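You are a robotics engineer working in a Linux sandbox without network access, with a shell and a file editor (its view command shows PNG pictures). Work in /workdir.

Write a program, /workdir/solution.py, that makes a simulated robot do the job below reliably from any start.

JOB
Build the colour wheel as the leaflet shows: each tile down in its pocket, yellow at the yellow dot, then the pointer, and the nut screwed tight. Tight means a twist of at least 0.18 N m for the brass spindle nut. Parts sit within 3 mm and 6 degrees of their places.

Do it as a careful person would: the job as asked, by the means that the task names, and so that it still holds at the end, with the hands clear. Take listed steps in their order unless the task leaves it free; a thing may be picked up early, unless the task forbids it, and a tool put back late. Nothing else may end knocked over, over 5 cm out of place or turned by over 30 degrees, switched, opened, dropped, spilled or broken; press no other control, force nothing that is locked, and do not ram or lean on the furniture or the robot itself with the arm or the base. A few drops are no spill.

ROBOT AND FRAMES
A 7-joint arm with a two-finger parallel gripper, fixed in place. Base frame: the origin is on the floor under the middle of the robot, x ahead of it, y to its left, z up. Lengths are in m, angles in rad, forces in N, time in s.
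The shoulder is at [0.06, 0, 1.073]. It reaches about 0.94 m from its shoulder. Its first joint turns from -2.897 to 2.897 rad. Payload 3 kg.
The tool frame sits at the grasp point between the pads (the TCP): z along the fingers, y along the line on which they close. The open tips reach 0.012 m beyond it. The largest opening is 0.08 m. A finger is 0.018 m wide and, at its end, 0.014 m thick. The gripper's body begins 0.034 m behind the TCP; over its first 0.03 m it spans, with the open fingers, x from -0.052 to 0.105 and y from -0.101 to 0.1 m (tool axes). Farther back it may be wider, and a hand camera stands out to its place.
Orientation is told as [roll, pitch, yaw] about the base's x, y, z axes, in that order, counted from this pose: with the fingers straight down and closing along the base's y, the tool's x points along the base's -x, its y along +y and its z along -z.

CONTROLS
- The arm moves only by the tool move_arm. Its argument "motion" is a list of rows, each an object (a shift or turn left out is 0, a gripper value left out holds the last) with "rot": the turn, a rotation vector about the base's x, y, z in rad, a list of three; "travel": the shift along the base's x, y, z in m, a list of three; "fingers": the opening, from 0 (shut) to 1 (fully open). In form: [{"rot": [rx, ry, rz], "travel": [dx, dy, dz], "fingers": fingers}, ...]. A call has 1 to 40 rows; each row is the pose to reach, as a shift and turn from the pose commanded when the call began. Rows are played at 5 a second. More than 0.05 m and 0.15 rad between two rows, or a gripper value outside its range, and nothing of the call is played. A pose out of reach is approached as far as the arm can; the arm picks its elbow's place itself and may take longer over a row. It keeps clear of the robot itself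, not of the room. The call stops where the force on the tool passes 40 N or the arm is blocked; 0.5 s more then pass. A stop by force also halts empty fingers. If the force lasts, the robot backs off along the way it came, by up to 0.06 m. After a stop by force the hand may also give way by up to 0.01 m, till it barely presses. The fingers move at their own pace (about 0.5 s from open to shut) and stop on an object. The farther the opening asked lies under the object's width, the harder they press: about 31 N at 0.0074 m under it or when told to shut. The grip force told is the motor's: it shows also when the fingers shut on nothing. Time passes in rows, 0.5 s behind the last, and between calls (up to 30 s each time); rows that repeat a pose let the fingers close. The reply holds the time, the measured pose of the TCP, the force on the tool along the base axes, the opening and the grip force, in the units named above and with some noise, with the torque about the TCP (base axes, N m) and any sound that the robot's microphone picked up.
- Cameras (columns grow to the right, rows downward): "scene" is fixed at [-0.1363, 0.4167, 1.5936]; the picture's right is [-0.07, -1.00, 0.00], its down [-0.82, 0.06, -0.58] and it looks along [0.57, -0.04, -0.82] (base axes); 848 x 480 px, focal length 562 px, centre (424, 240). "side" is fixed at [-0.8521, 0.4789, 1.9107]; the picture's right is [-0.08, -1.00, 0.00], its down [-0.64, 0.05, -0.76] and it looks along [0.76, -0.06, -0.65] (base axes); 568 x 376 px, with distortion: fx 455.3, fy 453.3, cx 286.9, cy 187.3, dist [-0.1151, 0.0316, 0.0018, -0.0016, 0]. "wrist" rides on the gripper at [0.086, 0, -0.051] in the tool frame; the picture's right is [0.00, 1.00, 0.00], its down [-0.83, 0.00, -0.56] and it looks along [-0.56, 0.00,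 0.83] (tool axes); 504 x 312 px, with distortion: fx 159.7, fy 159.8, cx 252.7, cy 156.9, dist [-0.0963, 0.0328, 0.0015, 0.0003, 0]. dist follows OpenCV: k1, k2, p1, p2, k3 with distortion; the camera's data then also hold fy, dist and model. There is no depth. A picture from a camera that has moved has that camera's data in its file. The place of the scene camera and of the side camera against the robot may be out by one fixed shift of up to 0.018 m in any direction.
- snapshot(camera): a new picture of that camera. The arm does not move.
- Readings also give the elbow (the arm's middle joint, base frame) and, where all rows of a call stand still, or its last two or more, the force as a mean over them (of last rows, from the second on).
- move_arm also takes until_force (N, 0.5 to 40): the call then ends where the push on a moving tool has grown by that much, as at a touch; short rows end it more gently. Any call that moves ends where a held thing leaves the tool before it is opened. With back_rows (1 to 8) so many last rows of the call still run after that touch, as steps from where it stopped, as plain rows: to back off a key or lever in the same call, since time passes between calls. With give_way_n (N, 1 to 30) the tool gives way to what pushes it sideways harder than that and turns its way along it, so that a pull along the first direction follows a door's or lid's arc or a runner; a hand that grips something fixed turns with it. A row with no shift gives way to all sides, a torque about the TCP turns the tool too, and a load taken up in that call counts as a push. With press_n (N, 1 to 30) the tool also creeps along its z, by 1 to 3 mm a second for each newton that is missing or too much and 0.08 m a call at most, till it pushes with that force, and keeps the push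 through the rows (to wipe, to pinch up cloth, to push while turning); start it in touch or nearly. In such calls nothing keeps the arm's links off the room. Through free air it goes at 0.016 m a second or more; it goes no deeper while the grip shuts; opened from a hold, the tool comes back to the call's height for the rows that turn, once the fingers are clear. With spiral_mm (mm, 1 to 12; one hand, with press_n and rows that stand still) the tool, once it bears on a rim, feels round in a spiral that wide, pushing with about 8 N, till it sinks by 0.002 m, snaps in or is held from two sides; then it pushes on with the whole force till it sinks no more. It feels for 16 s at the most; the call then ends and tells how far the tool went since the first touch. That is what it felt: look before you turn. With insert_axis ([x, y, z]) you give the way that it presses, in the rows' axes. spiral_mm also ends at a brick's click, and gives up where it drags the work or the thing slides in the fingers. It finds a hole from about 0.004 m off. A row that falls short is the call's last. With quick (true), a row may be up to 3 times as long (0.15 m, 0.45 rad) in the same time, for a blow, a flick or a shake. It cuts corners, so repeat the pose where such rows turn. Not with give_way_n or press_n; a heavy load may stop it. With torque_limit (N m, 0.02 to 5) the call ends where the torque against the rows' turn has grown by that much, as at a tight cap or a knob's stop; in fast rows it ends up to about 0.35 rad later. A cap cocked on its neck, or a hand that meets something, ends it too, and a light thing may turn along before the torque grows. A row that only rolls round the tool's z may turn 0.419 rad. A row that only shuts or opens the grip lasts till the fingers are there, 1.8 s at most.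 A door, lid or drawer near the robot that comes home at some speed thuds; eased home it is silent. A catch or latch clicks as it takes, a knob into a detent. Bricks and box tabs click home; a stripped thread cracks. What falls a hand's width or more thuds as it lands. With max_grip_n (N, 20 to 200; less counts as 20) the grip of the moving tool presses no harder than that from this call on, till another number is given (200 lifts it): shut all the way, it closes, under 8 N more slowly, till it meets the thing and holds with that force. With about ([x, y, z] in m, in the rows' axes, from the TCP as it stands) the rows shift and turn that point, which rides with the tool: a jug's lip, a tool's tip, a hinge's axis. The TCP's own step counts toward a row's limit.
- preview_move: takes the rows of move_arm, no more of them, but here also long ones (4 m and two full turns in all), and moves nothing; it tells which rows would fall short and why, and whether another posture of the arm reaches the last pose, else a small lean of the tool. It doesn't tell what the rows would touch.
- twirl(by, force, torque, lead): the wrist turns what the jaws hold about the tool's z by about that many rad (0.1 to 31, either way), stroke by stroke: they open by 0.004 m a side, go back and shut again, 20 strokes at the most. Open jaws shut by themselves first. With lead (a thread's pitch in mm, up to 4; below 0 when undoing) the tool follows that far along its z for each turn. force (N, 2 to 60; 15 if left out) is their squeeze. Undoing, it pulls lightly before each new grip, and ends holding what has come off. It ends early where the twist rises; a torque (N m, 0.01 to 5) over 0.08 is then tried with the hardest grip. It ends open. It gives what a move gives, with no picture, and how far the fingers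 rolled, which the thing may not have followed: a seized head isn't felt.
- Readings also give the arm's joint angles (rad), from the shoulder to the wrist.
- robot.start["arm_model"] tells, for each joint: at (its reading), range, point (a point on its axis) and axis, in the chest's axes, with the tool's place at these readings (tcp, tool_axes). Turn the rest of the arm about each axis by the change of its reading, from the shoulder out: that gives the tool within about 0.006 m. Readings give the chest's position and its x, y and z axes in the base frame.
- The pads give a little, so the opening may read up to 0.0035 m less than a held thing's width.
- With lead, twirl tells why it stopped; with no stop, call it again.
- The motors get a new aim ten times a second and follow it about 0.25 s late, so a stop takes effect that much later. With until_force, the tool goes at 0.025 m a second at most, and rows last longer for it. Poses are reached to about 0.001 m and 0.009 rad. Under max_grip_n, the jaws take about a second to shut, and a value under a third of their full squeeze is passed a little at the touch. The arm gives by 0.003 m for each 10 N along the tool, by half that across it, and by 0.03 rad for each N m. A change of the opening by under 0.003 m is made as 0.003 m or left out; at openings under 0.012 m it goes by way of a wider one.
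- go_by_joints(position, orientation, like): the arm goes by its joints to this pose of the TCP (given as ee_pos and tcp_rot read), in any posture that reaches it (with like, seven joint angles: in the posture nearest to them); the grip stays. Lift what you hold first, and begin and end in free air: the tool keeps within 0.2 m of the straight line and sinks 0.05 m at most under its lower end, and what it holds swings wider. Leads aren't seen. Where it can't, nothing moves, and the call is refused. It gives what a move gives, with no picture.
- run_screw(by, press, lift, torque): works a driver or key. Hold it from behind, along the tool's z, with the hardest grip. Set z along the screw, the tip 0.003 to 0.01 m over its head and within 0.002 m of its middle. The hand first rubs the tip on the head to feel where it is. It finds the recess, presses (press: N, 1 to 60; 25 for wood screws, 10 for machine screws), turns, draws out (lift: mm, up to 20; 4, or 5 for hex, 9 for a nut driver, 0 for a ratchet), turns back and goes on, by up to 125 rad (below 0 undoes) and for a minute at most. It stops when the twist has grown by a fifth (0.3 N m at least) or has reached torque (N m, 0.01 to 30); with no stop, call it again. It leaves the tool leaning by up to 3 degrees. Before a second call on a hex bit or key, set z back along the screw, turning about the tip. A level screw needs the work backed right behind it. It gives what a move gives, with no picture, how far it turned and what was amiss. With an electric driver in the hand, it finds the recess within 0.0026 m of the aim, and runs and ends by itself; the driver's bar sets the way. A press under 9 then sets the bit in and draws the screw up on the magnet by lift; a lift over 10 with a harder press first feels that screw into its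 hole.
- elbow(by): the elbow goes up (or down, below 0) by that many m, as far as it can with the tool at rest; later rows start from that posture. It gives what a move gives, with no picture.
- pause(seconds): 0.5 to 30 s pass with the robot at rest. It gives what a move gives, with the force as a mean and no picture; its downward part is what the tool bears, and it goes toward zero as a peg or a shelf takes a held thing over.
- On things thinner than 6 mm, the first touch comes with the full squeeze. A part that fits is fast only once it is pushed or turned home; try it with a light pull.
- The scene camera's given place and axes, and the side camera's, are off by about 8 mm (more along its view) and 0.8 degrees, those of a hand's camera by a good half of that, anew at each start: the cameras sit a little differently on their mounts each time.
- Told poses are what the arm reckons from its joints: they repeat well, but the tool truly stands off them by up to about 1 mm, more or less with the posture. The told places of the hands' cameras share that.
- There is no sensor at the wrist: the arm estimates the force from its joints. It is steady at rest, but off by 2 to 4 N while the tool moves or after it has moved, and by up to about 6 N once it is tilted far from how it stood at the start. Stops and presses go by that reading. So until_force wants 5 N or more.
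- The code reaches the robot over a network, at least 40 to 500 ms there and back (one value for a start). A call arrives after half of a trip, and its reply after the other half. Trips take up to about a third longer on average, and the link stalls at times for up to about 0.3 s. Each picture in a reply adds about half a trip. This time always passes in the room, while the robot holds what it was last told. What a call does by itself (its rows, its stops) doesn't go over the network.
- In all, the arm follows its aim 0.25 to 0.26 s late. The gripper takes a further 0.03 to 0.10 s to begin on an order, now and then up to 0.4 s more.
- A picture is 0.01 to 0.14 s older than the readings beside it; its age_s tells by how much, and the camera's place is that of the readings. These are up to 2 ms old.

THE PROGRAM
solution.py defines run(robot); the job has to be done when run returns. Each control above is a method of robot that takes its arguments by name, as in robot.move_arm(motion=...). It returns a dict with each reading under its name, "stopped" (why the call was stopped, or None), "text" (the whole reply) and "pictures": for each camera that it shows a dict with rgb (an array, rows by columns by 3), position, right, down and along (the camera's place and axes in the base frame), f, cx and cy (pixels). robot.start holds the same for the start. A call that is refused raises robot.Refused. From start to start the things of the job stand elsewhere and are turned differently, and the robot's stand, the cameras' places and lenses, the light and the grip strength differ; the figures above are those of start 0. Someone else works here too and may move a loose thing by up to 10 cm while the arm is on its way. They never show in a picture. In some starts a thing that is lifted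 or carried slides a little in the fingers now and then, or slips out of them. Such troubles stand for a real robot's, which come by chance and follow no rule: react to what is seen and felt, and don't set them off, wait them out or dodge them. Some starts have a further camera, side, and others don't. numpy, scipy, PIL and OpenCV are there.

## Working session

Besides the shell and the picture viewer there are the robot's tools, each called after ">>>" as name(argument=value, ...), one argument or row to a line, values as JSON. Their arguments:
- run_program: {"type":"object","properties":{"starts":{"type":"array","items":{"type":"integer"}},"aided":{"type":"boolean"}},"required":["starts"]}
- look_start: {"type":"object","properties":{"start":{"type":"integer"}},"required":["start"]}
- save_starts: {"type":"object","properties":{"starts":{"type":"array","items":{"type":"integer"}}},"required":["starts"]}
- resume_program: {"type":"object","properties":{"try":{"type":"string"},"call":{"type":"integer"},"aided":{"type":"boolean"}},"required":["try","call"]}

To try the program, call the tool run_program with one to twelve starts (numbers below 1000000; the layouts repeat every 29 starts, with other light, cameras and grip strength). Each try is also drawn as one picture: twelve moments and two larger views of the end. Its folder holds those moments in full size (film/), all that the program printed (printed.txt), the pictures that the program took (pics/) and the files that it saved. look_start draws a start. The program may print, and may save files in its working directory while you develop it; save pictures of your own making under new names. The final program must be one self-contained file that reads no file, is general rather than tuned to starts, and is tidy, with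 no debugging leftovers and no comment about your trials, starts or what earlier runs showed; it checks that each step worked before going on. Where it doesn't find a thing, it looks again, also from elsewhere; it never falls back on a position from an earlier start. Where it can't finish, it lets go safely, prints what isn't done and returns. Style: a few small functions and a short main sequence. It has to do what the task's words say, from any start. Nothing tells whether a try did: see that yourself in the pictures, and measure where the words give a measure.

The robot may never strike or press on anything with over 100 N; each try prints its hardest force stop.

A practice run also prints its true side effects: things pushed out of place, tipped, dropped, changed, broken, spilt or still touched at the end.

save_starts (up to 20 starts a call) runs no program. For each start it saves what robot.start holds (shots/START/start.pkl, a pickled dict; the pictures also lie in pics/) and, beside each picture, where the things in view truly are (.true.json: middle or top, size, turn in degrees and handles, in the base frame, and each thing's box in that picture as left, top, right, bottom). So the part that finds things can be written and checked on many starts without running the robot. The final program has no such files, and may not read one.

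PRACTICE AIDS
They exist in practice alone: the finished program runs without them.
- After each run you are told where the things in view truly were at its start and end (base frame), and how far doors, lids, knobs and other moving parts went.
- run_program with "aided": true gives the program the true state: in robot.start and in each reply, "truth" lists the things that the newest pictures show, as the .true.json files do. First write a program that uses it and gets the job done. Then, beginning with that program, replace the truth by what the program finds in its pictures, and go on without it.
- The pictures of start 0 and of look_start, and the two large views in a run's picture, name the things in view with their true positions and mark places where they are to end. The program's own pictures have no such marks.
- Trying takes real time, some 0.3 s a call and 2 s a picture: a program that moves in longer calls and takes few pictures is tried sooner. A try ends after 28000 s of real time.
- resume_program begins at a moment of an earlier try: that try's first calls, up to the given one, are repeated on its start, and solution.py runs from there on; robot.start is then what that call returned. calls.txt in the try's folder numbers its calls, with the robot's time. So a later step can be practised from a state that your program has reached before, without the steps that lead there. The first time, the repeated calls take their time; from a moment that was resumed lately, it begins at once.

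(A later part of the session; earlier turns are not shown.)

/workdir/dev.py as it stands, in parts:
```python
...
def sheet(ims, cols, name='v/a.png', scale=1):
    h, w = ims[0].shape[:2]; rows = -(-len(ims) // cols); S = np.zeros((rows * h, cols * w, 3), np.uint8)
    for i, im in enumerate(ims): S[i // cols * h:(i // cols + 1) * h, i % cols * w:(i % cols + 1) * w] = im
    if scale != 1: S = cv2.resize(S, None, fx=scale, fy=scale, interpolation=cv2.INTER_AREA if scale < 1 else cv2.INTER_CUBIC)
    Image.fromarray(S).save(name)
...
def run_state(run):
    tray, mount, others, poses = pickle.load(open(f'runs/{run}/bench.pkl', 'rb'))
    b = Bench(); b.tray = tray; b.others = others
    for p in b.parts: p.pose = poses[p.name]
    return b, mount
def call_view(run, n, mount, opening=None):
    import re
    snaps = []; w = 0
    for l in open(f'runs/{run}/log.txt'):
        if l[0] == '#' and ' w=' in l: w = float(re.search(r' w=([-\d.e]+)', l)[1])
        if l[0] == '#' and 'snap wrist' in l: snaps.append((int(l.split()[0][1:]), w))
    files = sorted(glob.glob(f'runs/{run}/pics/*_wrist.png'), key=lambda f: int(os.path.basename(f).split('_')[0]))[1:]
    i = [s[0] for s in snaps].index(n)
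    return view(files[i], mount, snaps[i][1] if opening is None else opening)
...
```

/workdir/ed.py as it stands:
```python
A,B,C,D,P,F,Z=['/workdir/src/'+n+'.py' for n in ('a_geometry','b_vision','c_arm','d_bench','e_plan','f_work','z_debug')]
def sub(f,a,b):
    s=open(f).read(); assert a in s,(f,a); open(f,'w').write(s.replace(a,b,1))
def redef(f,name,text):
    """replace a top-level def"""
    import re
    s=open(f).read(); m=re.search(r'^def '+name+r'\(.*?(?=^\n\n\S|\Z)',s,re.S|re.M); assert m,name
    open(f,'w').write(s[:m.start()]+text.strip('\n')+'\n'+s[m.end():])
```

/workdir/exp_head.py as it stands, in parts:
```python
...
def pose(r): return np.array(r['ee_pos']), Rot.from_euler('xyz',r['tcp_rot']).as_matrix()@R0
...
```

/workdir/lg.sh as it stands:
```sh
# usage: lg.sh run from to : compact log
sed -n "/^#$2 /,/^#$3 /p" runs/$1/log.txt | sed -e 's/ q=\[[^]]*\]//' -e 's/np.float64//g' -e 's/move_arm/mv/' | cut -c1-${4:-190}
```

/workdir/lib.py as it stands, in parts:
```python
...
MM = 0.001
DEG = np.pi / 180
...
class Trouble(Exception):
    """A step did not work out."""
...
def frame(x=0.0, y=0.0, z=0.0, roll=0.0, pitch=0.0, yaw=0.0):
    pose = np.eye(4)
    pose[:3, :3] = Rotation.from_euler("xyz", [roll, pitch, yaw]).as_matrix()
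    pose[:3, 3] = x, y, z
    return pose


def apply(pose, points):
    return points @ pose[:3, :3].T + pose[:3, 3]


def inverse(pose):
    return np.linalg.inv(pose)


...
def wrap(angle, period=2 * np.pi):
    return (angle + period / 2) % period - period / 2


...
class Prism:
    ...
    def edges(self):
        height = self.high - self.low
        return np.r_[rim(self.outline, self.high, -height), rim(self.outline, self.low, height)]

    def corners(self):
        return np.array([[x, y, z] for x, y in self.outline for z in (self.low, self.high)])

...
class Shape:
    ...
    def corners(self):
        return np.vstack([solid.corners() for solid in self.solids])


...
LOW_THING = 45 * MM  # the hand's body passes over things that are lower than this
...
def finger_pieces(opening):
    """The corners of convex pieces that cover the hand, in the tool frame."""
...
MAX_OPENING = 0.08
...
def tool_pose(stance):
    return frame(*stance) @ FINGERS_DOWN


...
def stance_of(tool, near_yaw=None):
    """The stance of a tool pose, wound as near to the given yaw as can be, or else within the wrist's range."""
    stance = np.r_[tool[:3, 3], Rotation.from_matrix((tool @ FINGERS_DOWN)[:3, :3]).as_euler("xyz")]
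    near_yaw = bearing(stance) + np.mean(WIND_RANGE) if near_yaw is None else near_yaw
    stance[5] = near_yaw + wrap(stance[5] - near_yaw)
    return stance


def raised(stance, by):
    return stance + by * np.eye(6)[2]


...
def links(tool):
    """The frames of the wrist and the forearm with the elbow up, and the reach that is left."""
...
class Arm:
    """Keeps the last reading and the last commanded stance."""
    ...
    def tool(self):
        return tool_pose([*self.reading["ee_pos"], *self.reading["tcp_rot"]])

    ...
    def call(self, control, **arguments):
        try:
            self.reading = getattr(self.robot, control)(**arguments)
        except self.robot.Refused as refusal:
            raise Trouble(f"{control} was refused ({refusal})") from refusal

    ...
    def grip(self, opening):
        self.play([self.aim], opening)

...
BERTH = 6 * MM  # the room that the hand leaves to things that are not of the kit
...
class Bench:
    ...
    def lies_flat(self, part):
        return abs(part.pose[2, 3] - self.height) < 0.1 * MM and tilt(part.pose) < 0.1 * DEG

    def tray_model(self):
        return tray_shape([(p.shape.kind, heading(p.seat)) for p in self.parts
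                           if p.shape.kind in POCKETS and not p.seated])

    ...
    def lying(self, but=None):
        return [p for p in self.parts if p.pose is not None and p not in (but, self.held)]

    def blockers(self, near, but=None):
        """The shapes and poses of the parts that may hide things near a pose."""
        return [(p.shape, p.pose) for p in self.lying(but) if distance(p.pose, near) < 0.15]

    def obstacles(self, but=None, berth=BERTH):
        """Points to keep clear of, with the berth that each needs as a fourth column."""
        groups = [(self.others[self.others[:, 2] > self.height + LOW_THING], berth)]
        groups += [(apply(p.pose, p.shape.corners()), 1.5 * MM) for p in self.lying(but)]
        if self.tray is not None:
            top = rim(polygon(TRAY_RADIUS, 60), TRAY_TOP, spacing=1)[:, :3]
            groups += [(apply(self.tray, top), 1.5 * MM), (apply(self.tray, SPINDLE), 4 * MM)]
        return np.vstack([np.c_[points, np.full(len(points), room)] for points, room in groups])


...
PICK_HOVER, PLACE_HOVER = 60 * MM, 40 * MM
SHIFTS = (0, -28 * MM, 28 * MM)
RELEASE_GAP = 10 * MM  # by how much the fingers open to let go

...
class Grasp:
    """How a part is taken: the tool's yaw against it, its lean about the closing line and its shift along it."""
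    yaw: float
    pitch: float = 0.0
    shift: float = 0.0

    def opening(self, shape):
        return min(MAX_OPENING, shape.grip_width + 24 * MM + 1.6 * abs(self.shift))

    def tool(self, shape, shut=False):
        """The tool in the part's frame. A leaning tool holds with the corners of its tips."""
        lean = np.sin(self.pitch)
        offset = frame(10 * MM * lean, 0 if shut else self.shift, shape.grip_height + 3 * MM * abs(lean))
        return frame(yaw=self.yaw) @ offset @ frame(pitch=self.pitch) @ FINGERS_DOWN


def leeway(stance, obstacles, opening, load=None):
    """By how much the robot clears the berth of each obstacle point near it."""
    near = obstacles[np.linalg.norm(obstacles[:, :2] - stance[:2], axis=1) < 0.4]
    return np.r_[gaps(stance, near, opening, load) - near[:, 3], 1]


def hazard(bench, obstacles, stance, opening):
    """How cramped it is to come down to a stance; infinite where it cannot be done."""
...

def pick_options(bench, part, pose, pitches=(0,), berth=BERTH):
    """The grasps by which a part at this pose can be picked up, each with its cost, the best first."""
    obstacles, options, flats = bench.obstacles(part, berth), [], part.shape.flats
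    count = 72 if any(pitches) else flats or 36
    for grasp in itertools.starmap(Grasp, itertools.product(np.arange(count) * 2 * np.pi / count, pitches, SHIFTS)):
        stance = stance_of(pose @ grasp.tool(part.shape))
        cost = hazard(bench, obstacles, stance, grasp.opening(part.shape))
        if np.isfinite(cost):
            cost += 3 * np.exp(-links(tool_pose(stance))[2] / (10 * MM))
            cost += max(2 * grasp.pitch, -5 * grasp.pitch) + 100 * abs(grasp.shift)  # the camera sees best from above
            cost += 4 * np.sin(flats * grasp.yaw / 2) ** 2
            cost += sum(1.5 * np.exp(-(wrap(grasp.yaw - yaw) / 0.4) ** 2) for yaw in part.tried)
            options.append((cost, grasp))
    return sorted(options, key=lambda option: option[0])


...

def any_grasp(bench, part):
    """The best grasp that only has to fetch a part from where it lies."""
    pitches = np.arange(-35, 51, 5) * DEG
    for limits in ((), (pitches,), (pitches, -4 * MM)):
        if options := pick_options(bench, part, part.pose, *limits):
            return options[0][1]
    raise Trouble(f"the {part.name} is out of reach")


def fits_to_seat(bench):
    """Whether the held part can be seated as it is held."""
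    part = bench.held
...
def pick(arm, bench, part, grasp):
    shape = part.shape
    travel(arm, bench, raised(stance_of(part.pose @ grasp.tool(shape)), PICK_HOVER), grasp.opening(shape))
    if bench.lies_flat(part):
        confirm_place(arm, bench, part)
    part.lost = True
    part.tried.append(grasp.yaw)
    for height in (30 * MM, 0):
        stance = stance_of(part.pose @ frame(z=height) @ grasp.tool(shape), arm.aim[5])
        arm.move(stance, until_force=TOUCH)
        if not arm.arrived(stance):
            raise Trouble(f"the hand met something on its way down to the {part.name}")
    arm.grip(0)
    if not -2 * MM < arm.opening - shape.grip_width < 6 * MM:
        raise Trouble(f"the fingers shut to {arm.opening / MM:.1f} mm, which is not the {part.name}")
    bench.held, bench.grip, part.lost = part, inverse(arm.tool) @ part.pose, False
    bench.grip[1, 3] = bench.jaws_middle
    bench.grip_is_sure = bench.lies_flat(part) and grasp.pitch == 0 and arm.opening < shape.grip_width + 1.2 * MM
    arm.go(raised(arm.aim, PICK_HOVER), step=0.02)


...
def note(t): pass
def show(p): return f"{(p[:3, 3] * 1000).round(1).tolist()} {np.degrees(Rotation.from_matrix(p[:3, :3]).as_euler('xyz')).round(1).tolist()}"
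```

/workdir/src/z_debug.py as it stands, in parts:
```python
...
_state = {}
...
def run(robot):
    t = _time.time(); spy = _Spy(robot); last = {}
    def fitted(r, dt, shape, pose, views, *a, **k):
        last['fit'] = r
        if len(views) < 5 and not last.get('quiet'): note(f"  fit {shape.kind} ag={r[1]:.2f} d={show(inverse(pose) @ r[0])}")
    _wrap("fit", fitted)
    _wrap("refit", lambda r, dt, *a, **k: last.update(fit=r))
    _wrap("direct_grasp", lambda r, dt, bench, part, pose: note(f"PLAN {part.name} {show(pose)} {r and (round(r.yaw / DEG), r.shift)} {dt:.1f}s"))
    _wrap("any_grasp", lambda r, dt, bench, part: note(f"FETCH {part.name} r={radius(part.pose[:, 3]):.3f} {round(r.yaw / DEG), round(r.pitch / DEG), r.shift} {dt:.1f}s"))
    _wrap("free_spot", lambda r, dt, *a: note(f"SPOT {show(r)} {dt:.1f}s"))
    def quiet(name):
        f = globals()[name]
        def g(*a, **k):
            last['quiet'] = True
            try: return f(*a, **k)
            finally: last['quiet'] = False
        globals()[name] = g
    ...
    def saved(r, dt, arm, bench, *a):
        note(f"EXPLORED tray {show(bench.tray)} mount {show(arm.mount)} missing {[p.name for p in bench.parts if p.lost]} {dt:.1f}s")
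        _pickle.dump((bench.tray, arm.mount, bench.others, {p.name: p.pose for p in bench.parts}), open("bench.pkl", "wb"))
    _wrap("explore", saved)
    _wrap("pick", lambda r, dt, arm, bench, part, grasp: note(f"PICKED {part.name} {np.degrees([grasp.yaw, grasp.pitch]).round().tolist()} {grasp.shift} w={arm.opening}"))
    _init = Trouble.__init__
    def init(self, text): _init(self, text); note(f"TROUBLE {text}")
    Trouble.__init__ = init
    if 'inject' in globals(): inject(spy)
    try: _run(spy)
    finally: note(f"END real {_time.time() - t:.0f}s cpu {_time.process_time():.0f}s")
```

```bash
cd /workdir; cp -r src src_v19; cp final.py final_v19.py
cat > e1.py <<'EOF'
from ed import *
sub(D,'''    def obstacles(self, but=None, berth=BERTH):
        """Points to keep clear of, with the berth that each needs as a fourth column."""
        groups = [(self.others[self.others[:, 2] > self.height + LOW_THING], berth)]
        groups += [(apply(p.pose, p.shape.corners()), 1.5 * MM) for p in self.lying(but)]
''','''    def obstacles(self, but=None, berth=BERTH):
        """Points to keep clear of, with the berth that each needs as a fourth column."""
        groups = [(self.others[self.others[:, 2] > self.height + LOW_THING], berth)]
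        groups += [(apply(p.pose, p.shape.corners()), 1.5 * MM) for p in self.lying(but)]
        if but is not None and not self.lies_flat(but):  # the fingers may have to go down between other things
            near = self.blockers(but.pose, but) + [(self.tray_model(), self.tray)]
            groups += [(apply(pose, shape.edges[:, :3]), 0.5 * MM) for shape, pose in near]
''')
sub(P,'''    """How a part is taken: the tool's yaw against it, its lean about the closing line and its shift along it."""
    yaw: float
    pitch: float = 0.0
    shift: float = 0.0

    def opening(self, shape):
        return min(MAX_OPENING, shape.grip_width + 24 * MM + 1.6 * abs(self.shift))
''','''    """How a part is taken."""
    yaw: float  # of the tool against the part
    pitch: float  # the tool's lean about the closing line
    shift: float  # along that line
    play: float  # by how much the fingers open wider than the part
    rise: float  # by how much they hold higher than usual

    def opening(self, shape):
        return min(MAX_OPENING, shape.grip_width + self.play + 1.6 * abs(self.shift))
''')
sub(P,"shape.grip_height + 3 * MM * abs(lean))","shape.grip_height + self.rise + 3 * MM * abs(lean))")
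sub(P,"SHIFTS = (0, -28 * MM, 28 * MM)\n","SHIFTS, PITCHES, PLAY = (0, -28 * MM, 28 * MM), np.arange(-35, 51, 5) * DEG, 24 * MM\n")
redef(P,'pick_options','''
def shuts_freely(bench, obstacles, stance, shape, opening):
    """Whether the fingers stay over the bench and meet nothing else as they shut on a part."""
    tips = apply(tool_pose(stance), np.vstack(list(finger_pieces(opening))))
    return tips[:, 2].min() > bench.height + 1 * MM and all(
        leeway(stance, obstacles, width).min() > 0 for width in np.arange(shape.grip_width, opening, 24 * MM))


def pick_options(bench, part, pose, pitches=(0,), shifts=SHIFTS, plays=(PLAY,), rises=(0,), berth=BERTH):
    """The grasps by which a part at this pose can be picked up, each with its cost, the best first."""
    obstacles, options, shape = bench.obstacles(part, berth), [], part.shape
    yaws = np.linspace(0, 2 * np.pi, 72 if any(pitches) else shape.flats or 36, endpoint=False)
    for grasp in itertools.starmap(Grasp, itertools.product(yaws, pitches, shifts, plays, rises)):
        stance = stance_of(pose @ grasp.tool(shape))
        cost = hazard(bench, obstacles, stance, grasp.opening(shape))
        if np.isfinite(cost) and shuts_freely(bench, obstacles, stance, shape, grasp.opening(shape)):
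            cost += 3 * np.exp(-links(tool_pose(stance))[2] / (10 * MM))
            cost += max(2 * grasp.pitch, -5 * grasp.pitch)  # the camera sees best from above
            cost += 100 * abs(grasp.shift) + 200 * (PLAY - grasp.play) + 600 * grasp.rise
            cost += 4 * np.sin(shape.flats * grasp.yaw / 2) ** 2
            cost += sum(1.5 * np.exp(-(wrap(grasp.yaw - yaw) / 0.4) ** 2) for yaw in part.tried)
            options.append((cost, grasp))
    return sorted(options, key=lambda option: option[0])
''')
redef(P,'any_grasp','''
def any_grasp(bench, part):
    """The best grasp that only has to fetch a part from where it lies."""
    ways = [{}, dict(pitches=PITCHES)]
    if not bench.lies_flat(part):
        ways = [dict(pitches=PITCHES[1::2], shifts=(0,), plays=(18 * MM, 8 * MM), rises=(0, 4 * MM))]
    for way in [*ways, dict(ways[-1], berth=-4 * MM)]:
        if options := pick_options(bench, part, part.pose, **way):
            return options[0][1]
    raise Trouble(f"the {part.name} is out of reach")
''')
sub(F,'''        stance = stance_of(part.pose @ frame(z=height) @ grasp.tool(shape), arm.aim[5])
''','''        stance = raised(stance_of(part.pose @ grasp.tool(shape), arm.aim[5]), height)
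''')
EOF
python3 e1.py; grep -n "berth" src/*.py | head -20
cat > src/y_inject.py <<'EOF'


# ---- development: injected drops
DROP_P, DROP_R, DROP_KINDS, SKIP_AFTER = 0.6, 0.15, ("kite", "triangle", "ring", "pointer", "nut"), 7
def inject(spy):
    rng = np.random.default_rng(int(abs(spy.start['pictures']['scene']['position'][0]) * 1e6))
    _play, decided = Arm.play, set()
    def play(self, stances, opening=None, **options):
        b = _state.get('bench'); part = b and b.held
        if part and part.name not in decided and opening is None and not options and np.linalg.norm(stances[-1][:2] - self.aim[:2]) > 0.03:
            near = [i for i, s in enumerate(stances) if np.linalg.norm(s[:2] - b.tray[:2, 3]) < DROP_R]
            if near:
                decided.add(part.name)
                if part.shape.kind in DROP_KINDS and rng.random() < (1 if part.step > 3 else DROP_P):
                    k = int(rng.choice(near)); stances = stances[:k + 2]
                    rows, start, wide = [], frame(*self.aim), (self.opening + 0.007) / MAX_OPENING
                    for i, stance in enumerate(stances):
                        turn = Rotation.from_matrix((frame(*stance) @ inverse(start))[:3, :3]).as_rotvec()
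                        rows.append({"travel": (stance[:3] - self.aim[:3]).tolist(), "rot": turn.tolist()})
                        if i >= k: rows[-1]["fingers"] = wide
                    self.call("move_arm", motion=rows); self.aim = stances[-1].copy()
                    self.grip(0)
                    note(f"DROP {part.name} at {show(inverse(b.tray) @ self.tool @ b.grip)}")
                    _state['dropped'] = part, part.attempts
                    self.reading['stopped'] = "the held thing left the tool"
                    return self.reading['stopped']
        return _play(self, stances, opening, **options)
    Arm.play = play
    _adv = advance
    def adv(arm, bench, part):
        p, n = _state.get('dropped', (None, 0))
        if SKIP_AFTER and p is part and bench.held is None and part.attempts > n + SKIP_AFTER:
            note(f"GIVEUP {part.name}"); bench.parts.remove(part); return
        _adv(arm, bench, part)
    globals()['advance'] = adv
EOF
python3 - <<'EOF'
from ed import *
sub(Z,'''    if 'inject' in globals(): inject(spy)
''','''    _advance, states = advance, {}
    def adv(arm, bench, part):
        _state['bench'] = bench
        states[spy.n] = dict(aim=arm.aim.copy(), mount=arm.mount, part=part.name, held=bench.held and bench.held.name,
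                             bench={k: v for k, v in vars(bench).items() if k not in ('parts', 'held')},
                             parts={p.name: {k: (list(v) if k == 'tried' else v) for k, v in vars(p).items() if k != 'shape'} for p in bench.parts})
        _pickle.dump(states, open("states.pkl", "wb"))
        note(f"STATE {spy.n} {part.name} try {part.attempts}")
        _advance(arm, bench, part)
    globals()['advance'] = adv
    if 'RESUME' in globals():
        def restored(arm, bench):
            import base64; s = _pickle.loads(base64.b64decode(RESUME))
            arm.aim, arm.mount = s['aim'], s['mount']; vars(bench).update(s['bench'])
            bench.parts = [p for p in bench.parts if p.name in s['parts']]
            for p in bench.parts:
                vars(p).update(s['parts'][p.name]); p.attempts = min(p.attempts, 1)
                if p.name == s['held']: bench.held = p
        globals()['explore'] = restored
    if 'inject' in globals(): inject(spy)
''')
sub(Z,"{round(r.yaw / DEG), round(r.pitch / DEG), r.shift}","{round(r.yaw / DEG), round(r.pitch / DEG), r.shift, r.play, r.rise}")
EOF
cat > mk.sh <<'EOF'
# usage: mk.sh [extra files appended to the dev build]
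cd /workdir; cat src/[a-f]_*.py > final.py; cat final.py src/z_debug.py "$@" > solution.py; cat final.py > lib.py
printf '\ndef note(t): pass\ndef show(p): return f"{(p[:3, 3] * 1000).round(1).tolist()} {np.degrees(Rotation.from_matrix(p[:3, :3]).as_euler(%s)).round(1).tolist()}"\n' "'xyz'" >> lib.py
python3 -m pyflakes solution.py 2>/dev/null; python3 -c "import solution"
EOF
cat > mkres.py <<'EOF'
# usage: mkres.py run call -> src/x_resume.py
import sys,pickle,base64
s=pickle.load(open(f'runs/{sys.argv[1]}/states.pkl','rb'))[int(sys.argv[2])]
open('src/x_resume.py','w').write(f"\nRESUME = {base64.b64encode(pickle.dumps(s))!r}\n")
EOF
sh mk.sh src/y_inject.py
```

```text
src/d_bench.py:56:    def obstacles(self, but=None, berth=BERTH):
src/d_bench.py:57:        """Points to keep clear of, with the berth that each needs as a fourth column."""
src/d_bench.py:58:        groups = [(self.others[self.others[:, 2] > self.height + LOW_THING], berth)]
src/e_plan.py:30:    """By how much the robot clears the berth of each obstacle point near it."""
src/e_plan.py:56:def pick_options(bench, part, pose, pitches=(0,), shifts=SHIFTS, plays=(PLAY,), rises=(0,), berth=BERTH):
src/e_plan.py:58:    obstacles, options, shape = bench.obstacles(part, berth), [], part.shape
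src/e_plan.py:90:    for way in [*ways, dict(ways[-1], berth=-4 * MM)]:
```

>>> run_program(
  starts=[24,25],
)

```text
start 24: the program ran to its end; ended at 2908 s after 1067 calls; force stops 0; side effects: none; picture: runs/020_start24/film.png
truly, at the start (base frame, m): yellow ring tile middle [0.232, 0.537, 0.754], turned 149.0 degrees; amber ring tile middle [0.409, 0.589, 0.754], turned -42.0 degrees; orange ring tile middle [0.192, 0.475, 0.754], turned -155.0 degrees; vermilion ring tile middle [0.36, 0.543, 0.754], turned -64.0 degrees; red ring tile middle [0.281, 0.745, 0.754], turned 55.0 degrees; magenta ring tile middle [0.315, 0.495, 0.754], turned -56.0 degrees; violet ring tile middle [0.347, 0.674, 0.754], turned -37.0 degrees; indigo ring tile middle [0.259, 0.425, 0.754], turned 69.0 degrees; blue ring tile middle [0.405, 0.763, 0.754], turned 172.0 degrees; teal ring tile middle [0.215, 0.705, 0.754], turned 117.0 degrees; green ring tile middle [0.11, 0.573, 0.754], turned -36.0 degrees; lime ring tile middle [0.286, 0.611, 0.754], turned -151.0 degrees; yellow kite tile middle [0.608, 0.244, 0.754], turned 55.0 degrees; orange triangle tile middle [0.761, 0.207, 0.754], turned -75.0 degrees; red kite tile middle [0.689, 0.291, 0.754], turned -42.0 degrees; violet triangle tile middle [0.616, 0.086, 0.754], turned 148.0 degrees
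truly, at the end (base frame, m): yellow ring tile middle [0.395, 0.532, 0.755], turned 159.0 degrees; amber ring tile middle [0.409, 0.589, 0.754], turned -42.0 degrees; orange ring tile middle [0.563, 0.379, 0.776], turned -105.0 degrees; vermilion ring tile middle [0.357, 0.551, 0.754], turned -60.0 degrees; red ring tile middle [0.497, 0.314, 0.776], turned -165.0 degrees; magenta ring tile middle [0.311, 0.493, 0.754], turned -59.0 degrees; violet ring tile middle [0.409, 0.337, 0.776], turned 135.0 degrees; indigo ring tile middle [0.259, 0.425, 0.754], turned 69.0 degrees; blue ring tile middle [0.385, 0.428, 0.776], turned 75.0 degrees; teal ring tile middle [0.215, 0.705, 0.754], turned 117.0 degrees; green ring tile middle [0.336, 0.458, 0.754], turned -112.0 degrees; lime ring tile middle [0.286, 0.611, 0.754], turned -151.0 degrees; yellow kite tile middle [0.499, 0.428, 0.776], turned -45.0 degrees; orange triangle tile middle [0.526, 0.389, 0.776], turned -105.0 degrees; red kite tile middle [0.483, 0.368, 0.776], turned -165.0 degrees; violet triangle tile middle [0.437, 0.366, 0.776], turned 135.0 degrees
the arm did not get there (the held thing left the tool); trying again
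the blue kite tile was not found; trying again
the blue kite tile was not found; trying again
the blue kite tile was not found; trying again
the blue kite tile was not found; trying again
the blue kite tile was not found; trying again
the blue kite tile was not found; trying again
the blue kite tile was not found; trying again
the arm did not get there (stopped in row 4: the held thing left the tool; the commanded pose is now the measured one); trying again
the arm did not get there (the held thing left the tool); trying again
the arm did not get there (the held thing left the tool); trying again
the arm did not get there (the held thing left the tool); trying again
the arm did not get there (the held thing left the tool); trying again
the arm did not get there (the held thing left the tool); trying again
the arm did not get there (the held thing left the tool); trying again
the arm did not get there (the held thing left the tool); trying again
the green ring tile was not found; trying again
the green ring tile was not found; trying again
the green ring tile was not found; trying again
the green ring tile was not found; trying again
the green ring tile was not found; trying again
the green ring tile was not found; trying again
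the green ring tile was not found; trying again
the fingers shut to 0.0 mm, which is not the yellow ring tile; trying again
the arm did not get there (the held thing left the tool); trying again
the fingers shut to 0.0 mm, which is not the yellow ring tile; trying again
the fingers shut to 0.0 mm, which is not the yellow ring tile; trying again
the fingers shut to 0.0 mm, which is not the yellow ring tile; trying again
the fingers shut to 0.0 mm, which is not the yellow ring tile; trying again
the fingers shut to 0.0 mm, which is not the yellow ring tile; trying again
the fingers shut to 0.0 mm, which is not the yellow ring tile; trying again
Stopping: the yellow ring tile could not be put in its place
Not done: yellow ring tile, amber ring tile, vermilion ring tile, magenta ring tile, indigo ring tile, teal ring tile, lime ring tile, pointer, nut

start 25: the program ran to its end; ended at 3570 s after 1450 calls; force stops 0; side effects: wheel kite8 on the floor; picture: runs/020_start25/film.png
truly, at the start (base frame, m): yellow ring tile middle [0.288, 0.557, 0.754], turned -46.0 degrees; amber ring tile middle [0.437, 0.59, 0.754], turned -43.0 degrees; orange ring tile middle [0.202, 0.511, 0.754], turned -78.0 degrees; vermilion ring tile middle [0.378, 0.532, 0.754], turned -152.0 degrees; red ring tile middle [0.346, 0.775, 0.754], turned 113.0 degrees; magenta ring tile middle [0.332, 0.476, 0.754], turned -60.0 degrees; violet ring tile middle [0.299, 0.719, 0.754], turned -30.0 degrees; indigo ring tile middle [0.282, 0.392, 0.754], turned -161.0 degrees; blue ring tile middle [0.427, 0.726, 0.754], turned 98.0 degrees; teal ring tile middle [0.221, 0.599, 0.754], turned -139.0 degrees; green ring tile middle [0.095, 0.609, 0.754], turned -39.0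 degrees; lime ring tile middle [0.382, 0.637, 0.754], turned -109.0 degrees; yellow kite tile middle [0.626, 0.234, 0.754], turned -21.0 degrees; orange triangle tile middle [0.82, 0.137, 0.754], turned 124.0 degrees; red kite tile middle [0.688, 0.294, 0.754], turned -36.0 degrees; violet triangle tile middle [0.638, 0.048, 0.754], turned -52.0 degrees
truly, at the end (base frame, m): yellow ring tile middle [0.571, 0.429, 0.776], turned -44.0 degrees; amber ring tile middle [0.595, 0.388, 0.776], turned -74.0 degrees; orange ring tile middle [0.436, 0.541, 0.754], turned 66.0 degrees; vermilion ring tile middle [0.573, 0.299, 0.776], turned -134.0 degrees; red ring tile middle [0.532, 0.275, 0.776], turned -164.0 degrees; magenta ring tile middle [0.485, 0.274, 0.776], turned 167.0 degrees; violet ring tile middle [0.443, 0.297, 0.776], turned 136.0 degrees; indigo ring tile middle [0.418, 0.338, 0.776], turned 106.0 degrees; blue ring tile middle [0.417, 0.386, 0.776], turned 76.0 degrees; teal ring tile middle [0.441, 0.427, 0.776], turned 46.0 degrees; green ring tile middle [0.482, 0.452, 0.776], turned 16.0 degrees; lime ring tile middle [0.529, 0.453, 0.776], turned -13.0 degrees; yellow kite tile middle [0.532, 0.389, 0.776], turned -44.0 degrees; orange triangle tile middle [0.558, 0.35, 0.776], turned -104.0 degrees; red kite tile middle [0.517, 0.329, 0.776], turned -164.0 degrees; violet triangle tile middle [0.47, 0.326, 0.776], turned 136.0 degrees
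the arm did not get there (the held thing left the tool); trying again
the blue kite tile was not found; trying again
the blue kite tile was not found; trying again
the blue kite tile was not found; trying again
the blue kite tile was not found; trying again
the blue kite tile was not found; trying again
the blue kite tile was not found; trying again
the blue kite tile was not found; trying again
the arm did not get there (the held thing left the tool); trying again
the arm did not get there (the held thing left the tool); trying again
the arm did not get there (the held thing left the tool); trying again
the orange ring tile was not found; trying again
the orange ring tile was not found; trying again
the orange ring tile was not found; trying again
the orange ring tile was not found; trying again
the orange ring tile was not found; trying again
the orange ring tile was not found; trying again
the orange ring tile was not found; trying again
the arm did not get there (the held thing left the tool); trying again
the arm did not get there (the held thing left the tool); trying again
the arm did not get there (the held thing left the tool); trying again
the arm did not get there (the held thing left the tool); trying again
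the arm did not get there (the held thing left the tool); trying again
the arm did not get there (the held thing left the tool); trying again
there is no clear way for the arm; trying again
the pointer does not seem to sit right; trying again
the arm did not get there (the held thing left the tool); trying again
the nut was not found; trying again
the nut was not found; trying again
the nut was not found; trying again
the nut was not found; trying again
the nut was not found; trying again
the nut was not found; trying again
the nut was not found; trying again
The colour wheel is built and the nut is tight.
```

```bash
cd /workdir; cat > dl.sh <<'EOF'
# drops digest
grep -E "^(DROP|TROUBLE|END|ASKEW|FETCH|GIVEUP|HOME\? .* N|SPOT)" runs/$1/log.txt | grep -v "left the tool" | sed -E 's/ tile//; s/stopped in row [0-9]+: //; s/; the commanded pose.*//; s/, / /g; s/np.float64//g; s/^(ASKEW|FETCH|HOME\?) [a-z]+ (kite|triangle|ring)/\1/; s/TROUBLE the [a-z]+ (kite|triangle|ring)/T/' | cut -c1-100 | awk '/^DROP/{printf "\n"} {printf "%s | ", $0}' | cut -c1-${2:-420}
EOF
sh dl.sh 020_start24; echo; sh dl.sh 020_start25
cat > t57.py <<'EOF'
from dev import *
ims=[]
for run in sys.argv[1:]:
    L=open(f'runs/{run}/log.txt').read().split('\n')
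    b,m=run_state(run)
    for i,l in enumerate(L):
        if l.startswith('DROP'):
            n=[int(x.split()[0][1:]) for x in L[i:] if 'snap wrist' in x][0]
            v=call_view(run,n,m); im=v.rgb[:,96:408].copy()
            cv2.putText(im,f"{run[-2:]} {n} "+' '.join(l.split()[1:3]),(2,14),0,0.5,(255,255,255),1); ims.append(im)
sheet(ims,6)
EOF
rm -f v/a.png; python3 t57.py 020_start24 020_start25
```

```text
DROP blue kite at [-107.1 -2.4 61.7] [0.1 0.2 106.2] | HOME? N 0.61 [1.0 0.8 -3.1] [0.2 1.4 -0.4] | ASKEW None 21s | T was not found | HOME? N 0.69 [-0.2 -0.3 -4.6] [1.0 1.5 0.0] | ASKEW None 21s | T was not found | HOME? N 0.64 [0.8 0.8 -3.4] [0.6 1.6 -0.4] | ASKEW None 19s | T was not found | HOME? N 0.67 [0.9 0.7 -3.2] [0.9 2.4 -0.6] | ASKEW None 21s | T was not found | HOME? N 0.70 [0.9 0.6 -3.3] [0.3 1.3 -0.4] |
DROP yellow kite at [14.6 -106.1 61.6] [-0.1 -0.2 102.1] | HOME? N 0.63 [0.4 -0.9 -3.2] [-0.7 1.2 -0.0] | 
DROP red kite at [0.3 -141.6 62.0] [0.1 0.1 1.8] | 
DROP green triangle at [59.9 -35.6 62.3] [-0.2 -0.0 -24.6] | HOME? N 0.72 [-0.8 0.5 -3.1] [-1.4 -0.3 -0.1] | ASKEW [36.8 -111.3 28.8] [-0.1 0.0 -24.5] 26s | FETCH r=0.625 (180 20 0 0.018000000000000002 0) 152.8s | SPOT [593.2 262.6 740.1] [0.0 0.0 12.6] 10.7s | 
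DROP orange triangle at [-0.5 -141.1 62.2] [0.1 -0.3 -30.0] | 
DROP orange ring at [-35.5 -35.0 62.1] [0.2 -0.1 -110.1] | HOME? N 0.68 [0.4 0.5 -4.4] [-1.5 0.9 -0.0] | ASKEW [-67.9 29.7 31.7] [8.6 -2.9 -110.9] 22s | FETCH r=0.510 (245 0 0 0.018000000000000002 0) 146.7s | SPOT [313.4 362.7 740.1] [0.0 0.0 -58.7] 7.0s | 
DROP yellow ring at [4.0 136.7 61.0] [0.1 0.1 100.7] | ASKEW [36.0 147.4 15.7] [18.9 36.1 37.2] 22s | 
DROP green ring at [46.6 80.9 62.8] [-0.2 -0.1 60.1] | HOME? N 0.78 [-0.2 -0.3 -3.6] [1.2 -1.3 -0.0] | ASKEW None 19s | T was not found | HOME? N 0.79 [-0.2 -0.3 -3.6] [1.4 -1.6 0.1] | ASKEW None 18s | T was not found | HOME? N 0.81 [-0.1 -0.4 -3.5] [1.6 -1.0 -0.1] | ASKEW None 15s | T was not found | HOME? N 0.81 [-0.2 -0.3 -3.7] [1.1 -1.4 0.0] | ASKEW None 16s | T was not found | HOME? N 0.78 [-0.2 -0.4 -3.6] [1.1 
DROP red ring at [-34.8 105.9 62.1] [0.0 0.4 100.2] | HOME? N 0.57 [-0.0 -0.1 1.3] [0.2 -1.1 -0.0] | ASKEW [-21.5 153.4 7.3] [8.9 -14.7 127.0] 20s | FETCH r=0.574 (25 30 0 0.018000000000000002 0) 198.3s | SPOT [253.5 542.6 740.1] [0.0 0.0 -177.3] 13.3s | FETCH r=0.835 (285 50 0 0.024 0) 76.2s | SPOT [333.1 702.7 740.1] [0.0 0.0 -94.4] 14.1s | FETCH r=0.629 (130 50 0 0.018000000000000002 0) 82.8s | TROUBLE the fingers


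DROP blue kite at [-59.3 -35.3 61.1] [-0.1 -0.0 2.9] | HOME? N 0.57 [0.1 0.4 -3.1] [1.6 1.8 0.2] | ASKEW None 20s | T was not found | HOME? N 0.58 [0.1 0.4 -3.0] [1.8 1.4 0.4] | ASKEW None 17s | T was not found | HOME? N 0.61 [0.1 0.3 -2.9] [1.4 3.0 0.5] | ASKEW None 18s | T was not found | HOME? N 0.61 [0.1 0.4 -3.0] [1.6 2.5 0.5] | ASKEW None 19s | T was not found | HOME? N 0.61 [0.1 0.3 -2.8] [1.6 3.2 0.6] | ASKEW
DROP violet triangle at [-77.9 -100.5 61.4] [0.3 -0.0 -124.7] | 
DROP green triangle at [-46.6 -68.5 61.3] [-0.1 -0.1 97.0] | HOME? N 0.64 [0.6 -0.0 -4.7] [-0.1 0.4 0.0] | 
DROP orange ring at [36.0 106.2 61.7] [0.0 0.2 -33.0] | HOME? N 0.60 [0.4 0.0 -4.2] [0.0 1.6 -0.2] | ASKEW None 22s | T was not found | HOME? N 0.64 [0.4 0.1 -4.1] [-1.1 2.2 -0.8] | ASKEW None 22s | T was not found | HOME? N 0.60 [0.2 0.1 -4.2] [-0.5 2.2 -0.5] | ASKEW None 22s | T was not found | HOME? N 0.64 [0.5 0.0 -4.2] [-1.0 3.2 -0.9] | ASKEW None 21s | T was not found | HOME? N 0.56 [0.3 -0.2 -4.2] [1.0 0.7 0.1
DROP yellow ring at [-0.3 141.2 62.1] [0.1 -0.0 -0.9] | 
DROP blue ring at [-45.4 81.1 62.0] [0.1 0.2 120.0] | HOME? N 0.70 [0.3 0.0 -3.5] [-0.3 2.1 0.1] | 
DROP magenta ring at [-78.1 -31.5 62.0] [0.0 0.2 -142.2] | HOME? N 0.59 [0.4 -0.1 -3.9] [0.5 2.0 0.7] | ASKEW [-82.6 -24.1 34.1] [9.6 23.8 -63.9] 21s | FETCH r=0.500 (0 0 0 0.018000000000000002 0) 229.4s | SPOT [488.2 184.4 739.7] [0.0 0.0 -28.1] 1.0s | 
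DROP vermilion ring at [-103.4 108.6 61.9] [0.4 0.2 -108.1] | 
DROP teal ring at [-3.4 131.2 62.1] [-0.4 -0.2 113.6] | FETCH pointer r=0.862 (335 -30 0.028 0.024 0) 25.0s | SPOT [786.9 203.2 739.7] [0.0 0.0 97.7] 14.1s | 
DROP pointer at [-37.8 -105.9 93.4] [0.2 0.1 49.3] | HOME? pointer N 0.41 [-0.2 -0.4 -0.6] [-0.1 0.4 0.5] | TROUBLE there is no clear way for the arm | HOME? pointer N 0.44 [-0.3 0.1 -0.0] [-0.4 -0.3 0.4] | TROUBLE the pointer does not seem to sit right | HOME? pointer N 0.45 [-0.4 -0.1 0.2] [0.1 -0.1 -0.3] | ASKEW pointer [-0.5 -0.3 53.5] [-0.0 -0.1 -138.0] 13s | FETCH pointer r=0.575 (165 0 0 0.018000000000000002 0
DROP nut at [-77.1 -13.7 109.6] [-0.0 0.3 -20.9] | ASKEW nut None 2s | TROUBLE the nut was not found | ASKEW nut None 2s | TROUBLE the nut was not found | ASKEW nut None 2s | TROUBLE the nut was not found | ASKEW nut None 2s | TROUBLE the nut was not found | ASKEW nut None 2s | TROUBLE the nut was not found | ASKEW nut None 2s | TROUBLE the nut was not found | ASKEW nut None 2s | TROUBLE the nut was not found | GIVEU
```

View /workdir/v/a.png

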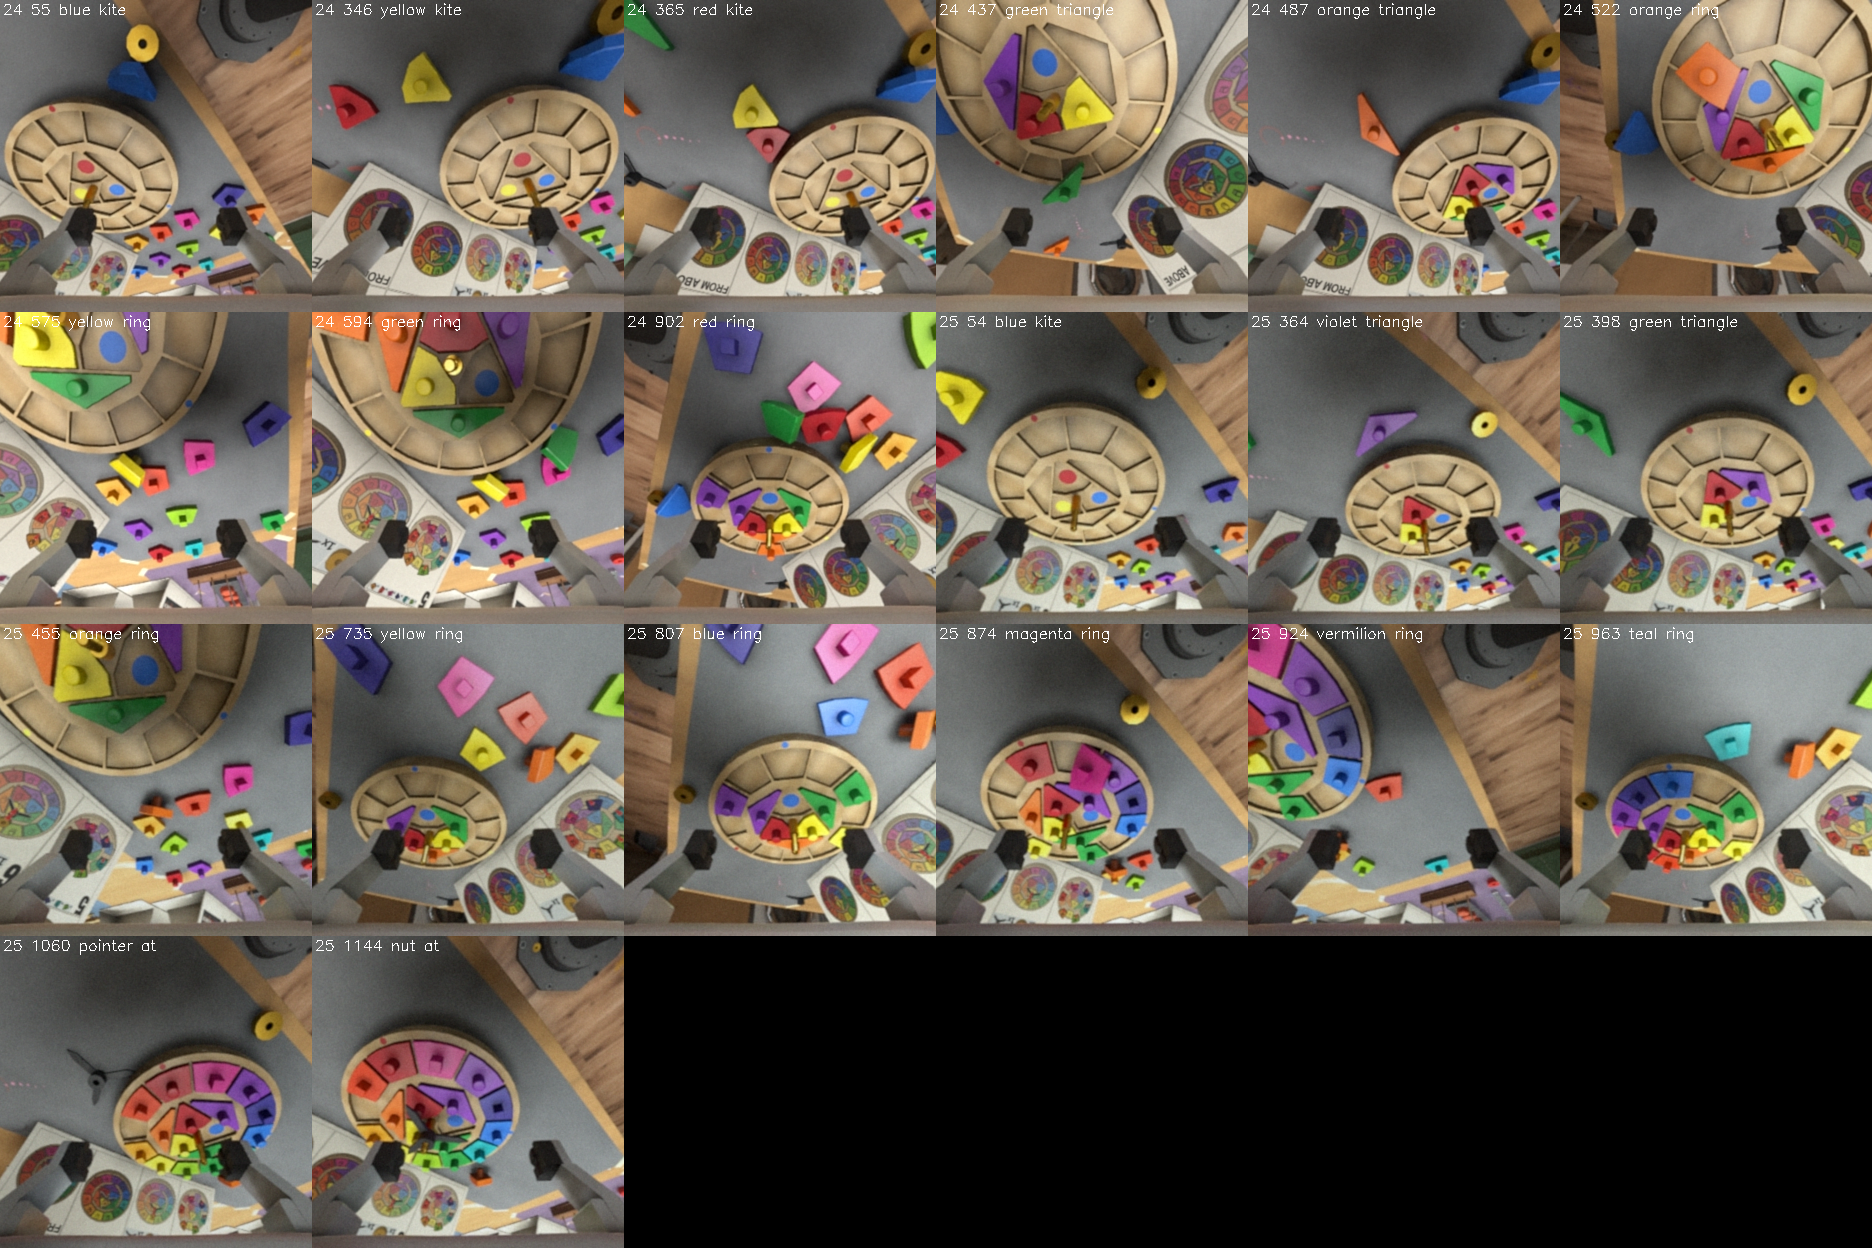

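```bash
cd /workdir; sh lg.sh 020_start25 46 56 230 | grep -v "  fit"; echo; sh lg.sh 020_start25 1134 1144 230 | grep -v "  fit"; grep EXPL runs/020_start25/log.txt; cat > t58.py <<'EOF'
from dev import *
run='020_start25'; b,m=run_state(run)
L=open(f'runs/{run}/log.txt').read().split('\n')
ns=[int(x.split()[0][1:]) for x in L if 'snap wrist' in x]
a=[n for n in ns if n>=54][:3]+[n for n in ns if n>=1144][:3]
sheet([call_view(run,n,m).rgb for n in a],3)
EOF
rm -f v/a.png; python3 t58.py
```

```text
#46 mv 1  t=93.9 p=[0.5756, 0.1326, 0.7687] r=[-0.002, -0.002, 0.839] F=[0.4, -0.5, 1.4] Tz=-0.01 w=0.013  
#47 mv 4  t=95.4 p=[0.576, 0.1328, 0.8286] r=[-0.002, 0.0, 0.841] F=[-1.6, -1.0, -2.4] Tz=-0.15 w=0.013  
PICKED blue kite tile [0.0, 0.0] 0 w=0.013
#48 mv 5  t=97.8 p=[0.4924, 0.3004, 0.8297] r=[-0.006, -0.002, 0.834] F=[-1.2, -1.2, -1.0] Tz=-0.01 w=0.02  
#49 mv 1  t=98.7 p=[0.4924, 0.3003, 0.8298] r=[-0.003, -0.002, 0.836] F=[-0.7, -0.3, -1.4] Tz=0.03 w=0.0  {'heard': 'thud, thud'}
DROP blue kite tile at [-59.3, -35.3, 61.1] [-0.1, -0.0, 2.9]
TROUBLE the arm did not get there (the held thing left the tool)
#50 mv 1  t=99.6 p=[0.4924, 0.3002, 0.8297] r=[-0.003, -0.002, 0.836] F=[-0.6, -0.3, -1.3] Tz=0.03 w=0.01  
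#51 mv 2  t=100.7 p=[0.492, 0.3005, 0.8654] r=[-0.003, -0.002, 0.836] F=[-0.5, -1.5, -1.6] Tz=-0.17 w=0.01  
STATE 51 blue kite tile try 2
#52 mv 1  t=102.1 p=[0.4928, 0.3004, 0.8801] r=[-0.003, -0.002, 0.836] F=[0.8, 0.0, -1.4] Tz=-0.03 w=0.0799  
#53 mv 5  t=103.8 p=[0.4843, 0.2944, 0.8798] r=[0.0, 0.002, 1.51] F=[-1.9, 0.5, -1.1] Tz=-0.03 w=0.0799  
#54 snap wrist
#55 mv 16  t=108.1 p=[0.4841, 0.2945, 0.88] r=[0.005, 0.004, -0.592] F=[-0.5, -0.7, -1.5] Tz=0.12 w=0.0799  
#56 snap wrist

#1134 snap wrist
#1135 mv 1 {'until_force': 8} t=2962.5 p=[0.4188, 0.2312, 0.7866] r=[0.002, 0.007, 0.609] F=[-0.7, -0.8, -0.4] Tz=-0.1 w=0.0524  
#1136 mv 1 {'until_force': 8} t=2964.4 p=[0.4181, 0.2318, 0.757] r=[0.002, 0.007, 0.611] F=[0.0, -1.2, -1.2] Tz=0.03 w=0.0524  
#1137 mv 1  t=2966.0 p=[0.4181, 0.2318, 0.757] r=[0.002, 0.007, 0.611] F=[-0.6, -1.6, -1.4] Tz=0.01 w=0.0275  
#1138 mv 4  t=2967.4 p=[0.4184, 0.2311, 0.8168] r=[0.002, 0.007, 0.611] F=[-0.1, -0.2, -2.6] Tz=-0.22 w=0.0275  
PICKED nut [30.0, 0.0] 0 w=0.0275
#1139 mv 2  t=2969.4 p=[0.4187, 0.2314, 0.8673] r=[0.001, 0.007, 0.609] F=[-0.4, -2.1, -2.5] Tz=-0.17 w=0.0275  
#1140 mv 3  t=2970.7 p=[0.4631, 0.2975, 0.8668] r=[0.004, 0.014, 0.975] F=[-0.8, -0.4, 1.1] Tz=-0.13 w=0.0346  {'heard': 'thud, thud, thud'}
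#1141 mv 1  t=2971.8 p=[0.4629, 0.2973, 0.8668] r=[0.004, 0.012, 0.972] F=[-0.6, -0.4, 0.6] Tz=-0.15 w=0.0  
DROP nut at [-77.1, -13.7, 109.6] [-0.0, 0.3, -20.9]
TROUBLE the arm did not get there (the held thing left the tool)
STATE 1141 nut try 2
#1142 mv 1  t=2973.5 p=[0.4628, 0.2972, 0.8804] r=[0.004, 0.011, 0.972] F=[-0.4, -1.5, -0.5] Tz=-0.28 w=0.0797  
#1143 mv 5  t=2975.2 p=[0.454, 0.2911, 0.8801] r=[-0.003, -0.003, 1.541] F=[-0.2, -1.0, -2.1] Tz=-0.17 w=0.0797  
#1144 snap wrist
EXPLORED tray [509.3, 367.0, 739.7] [0.0, 0.0, 45.0] mount [0.7, 2.8, 2.8] [-0.0, 0.5, 0.2] missing [] 39.0s
```

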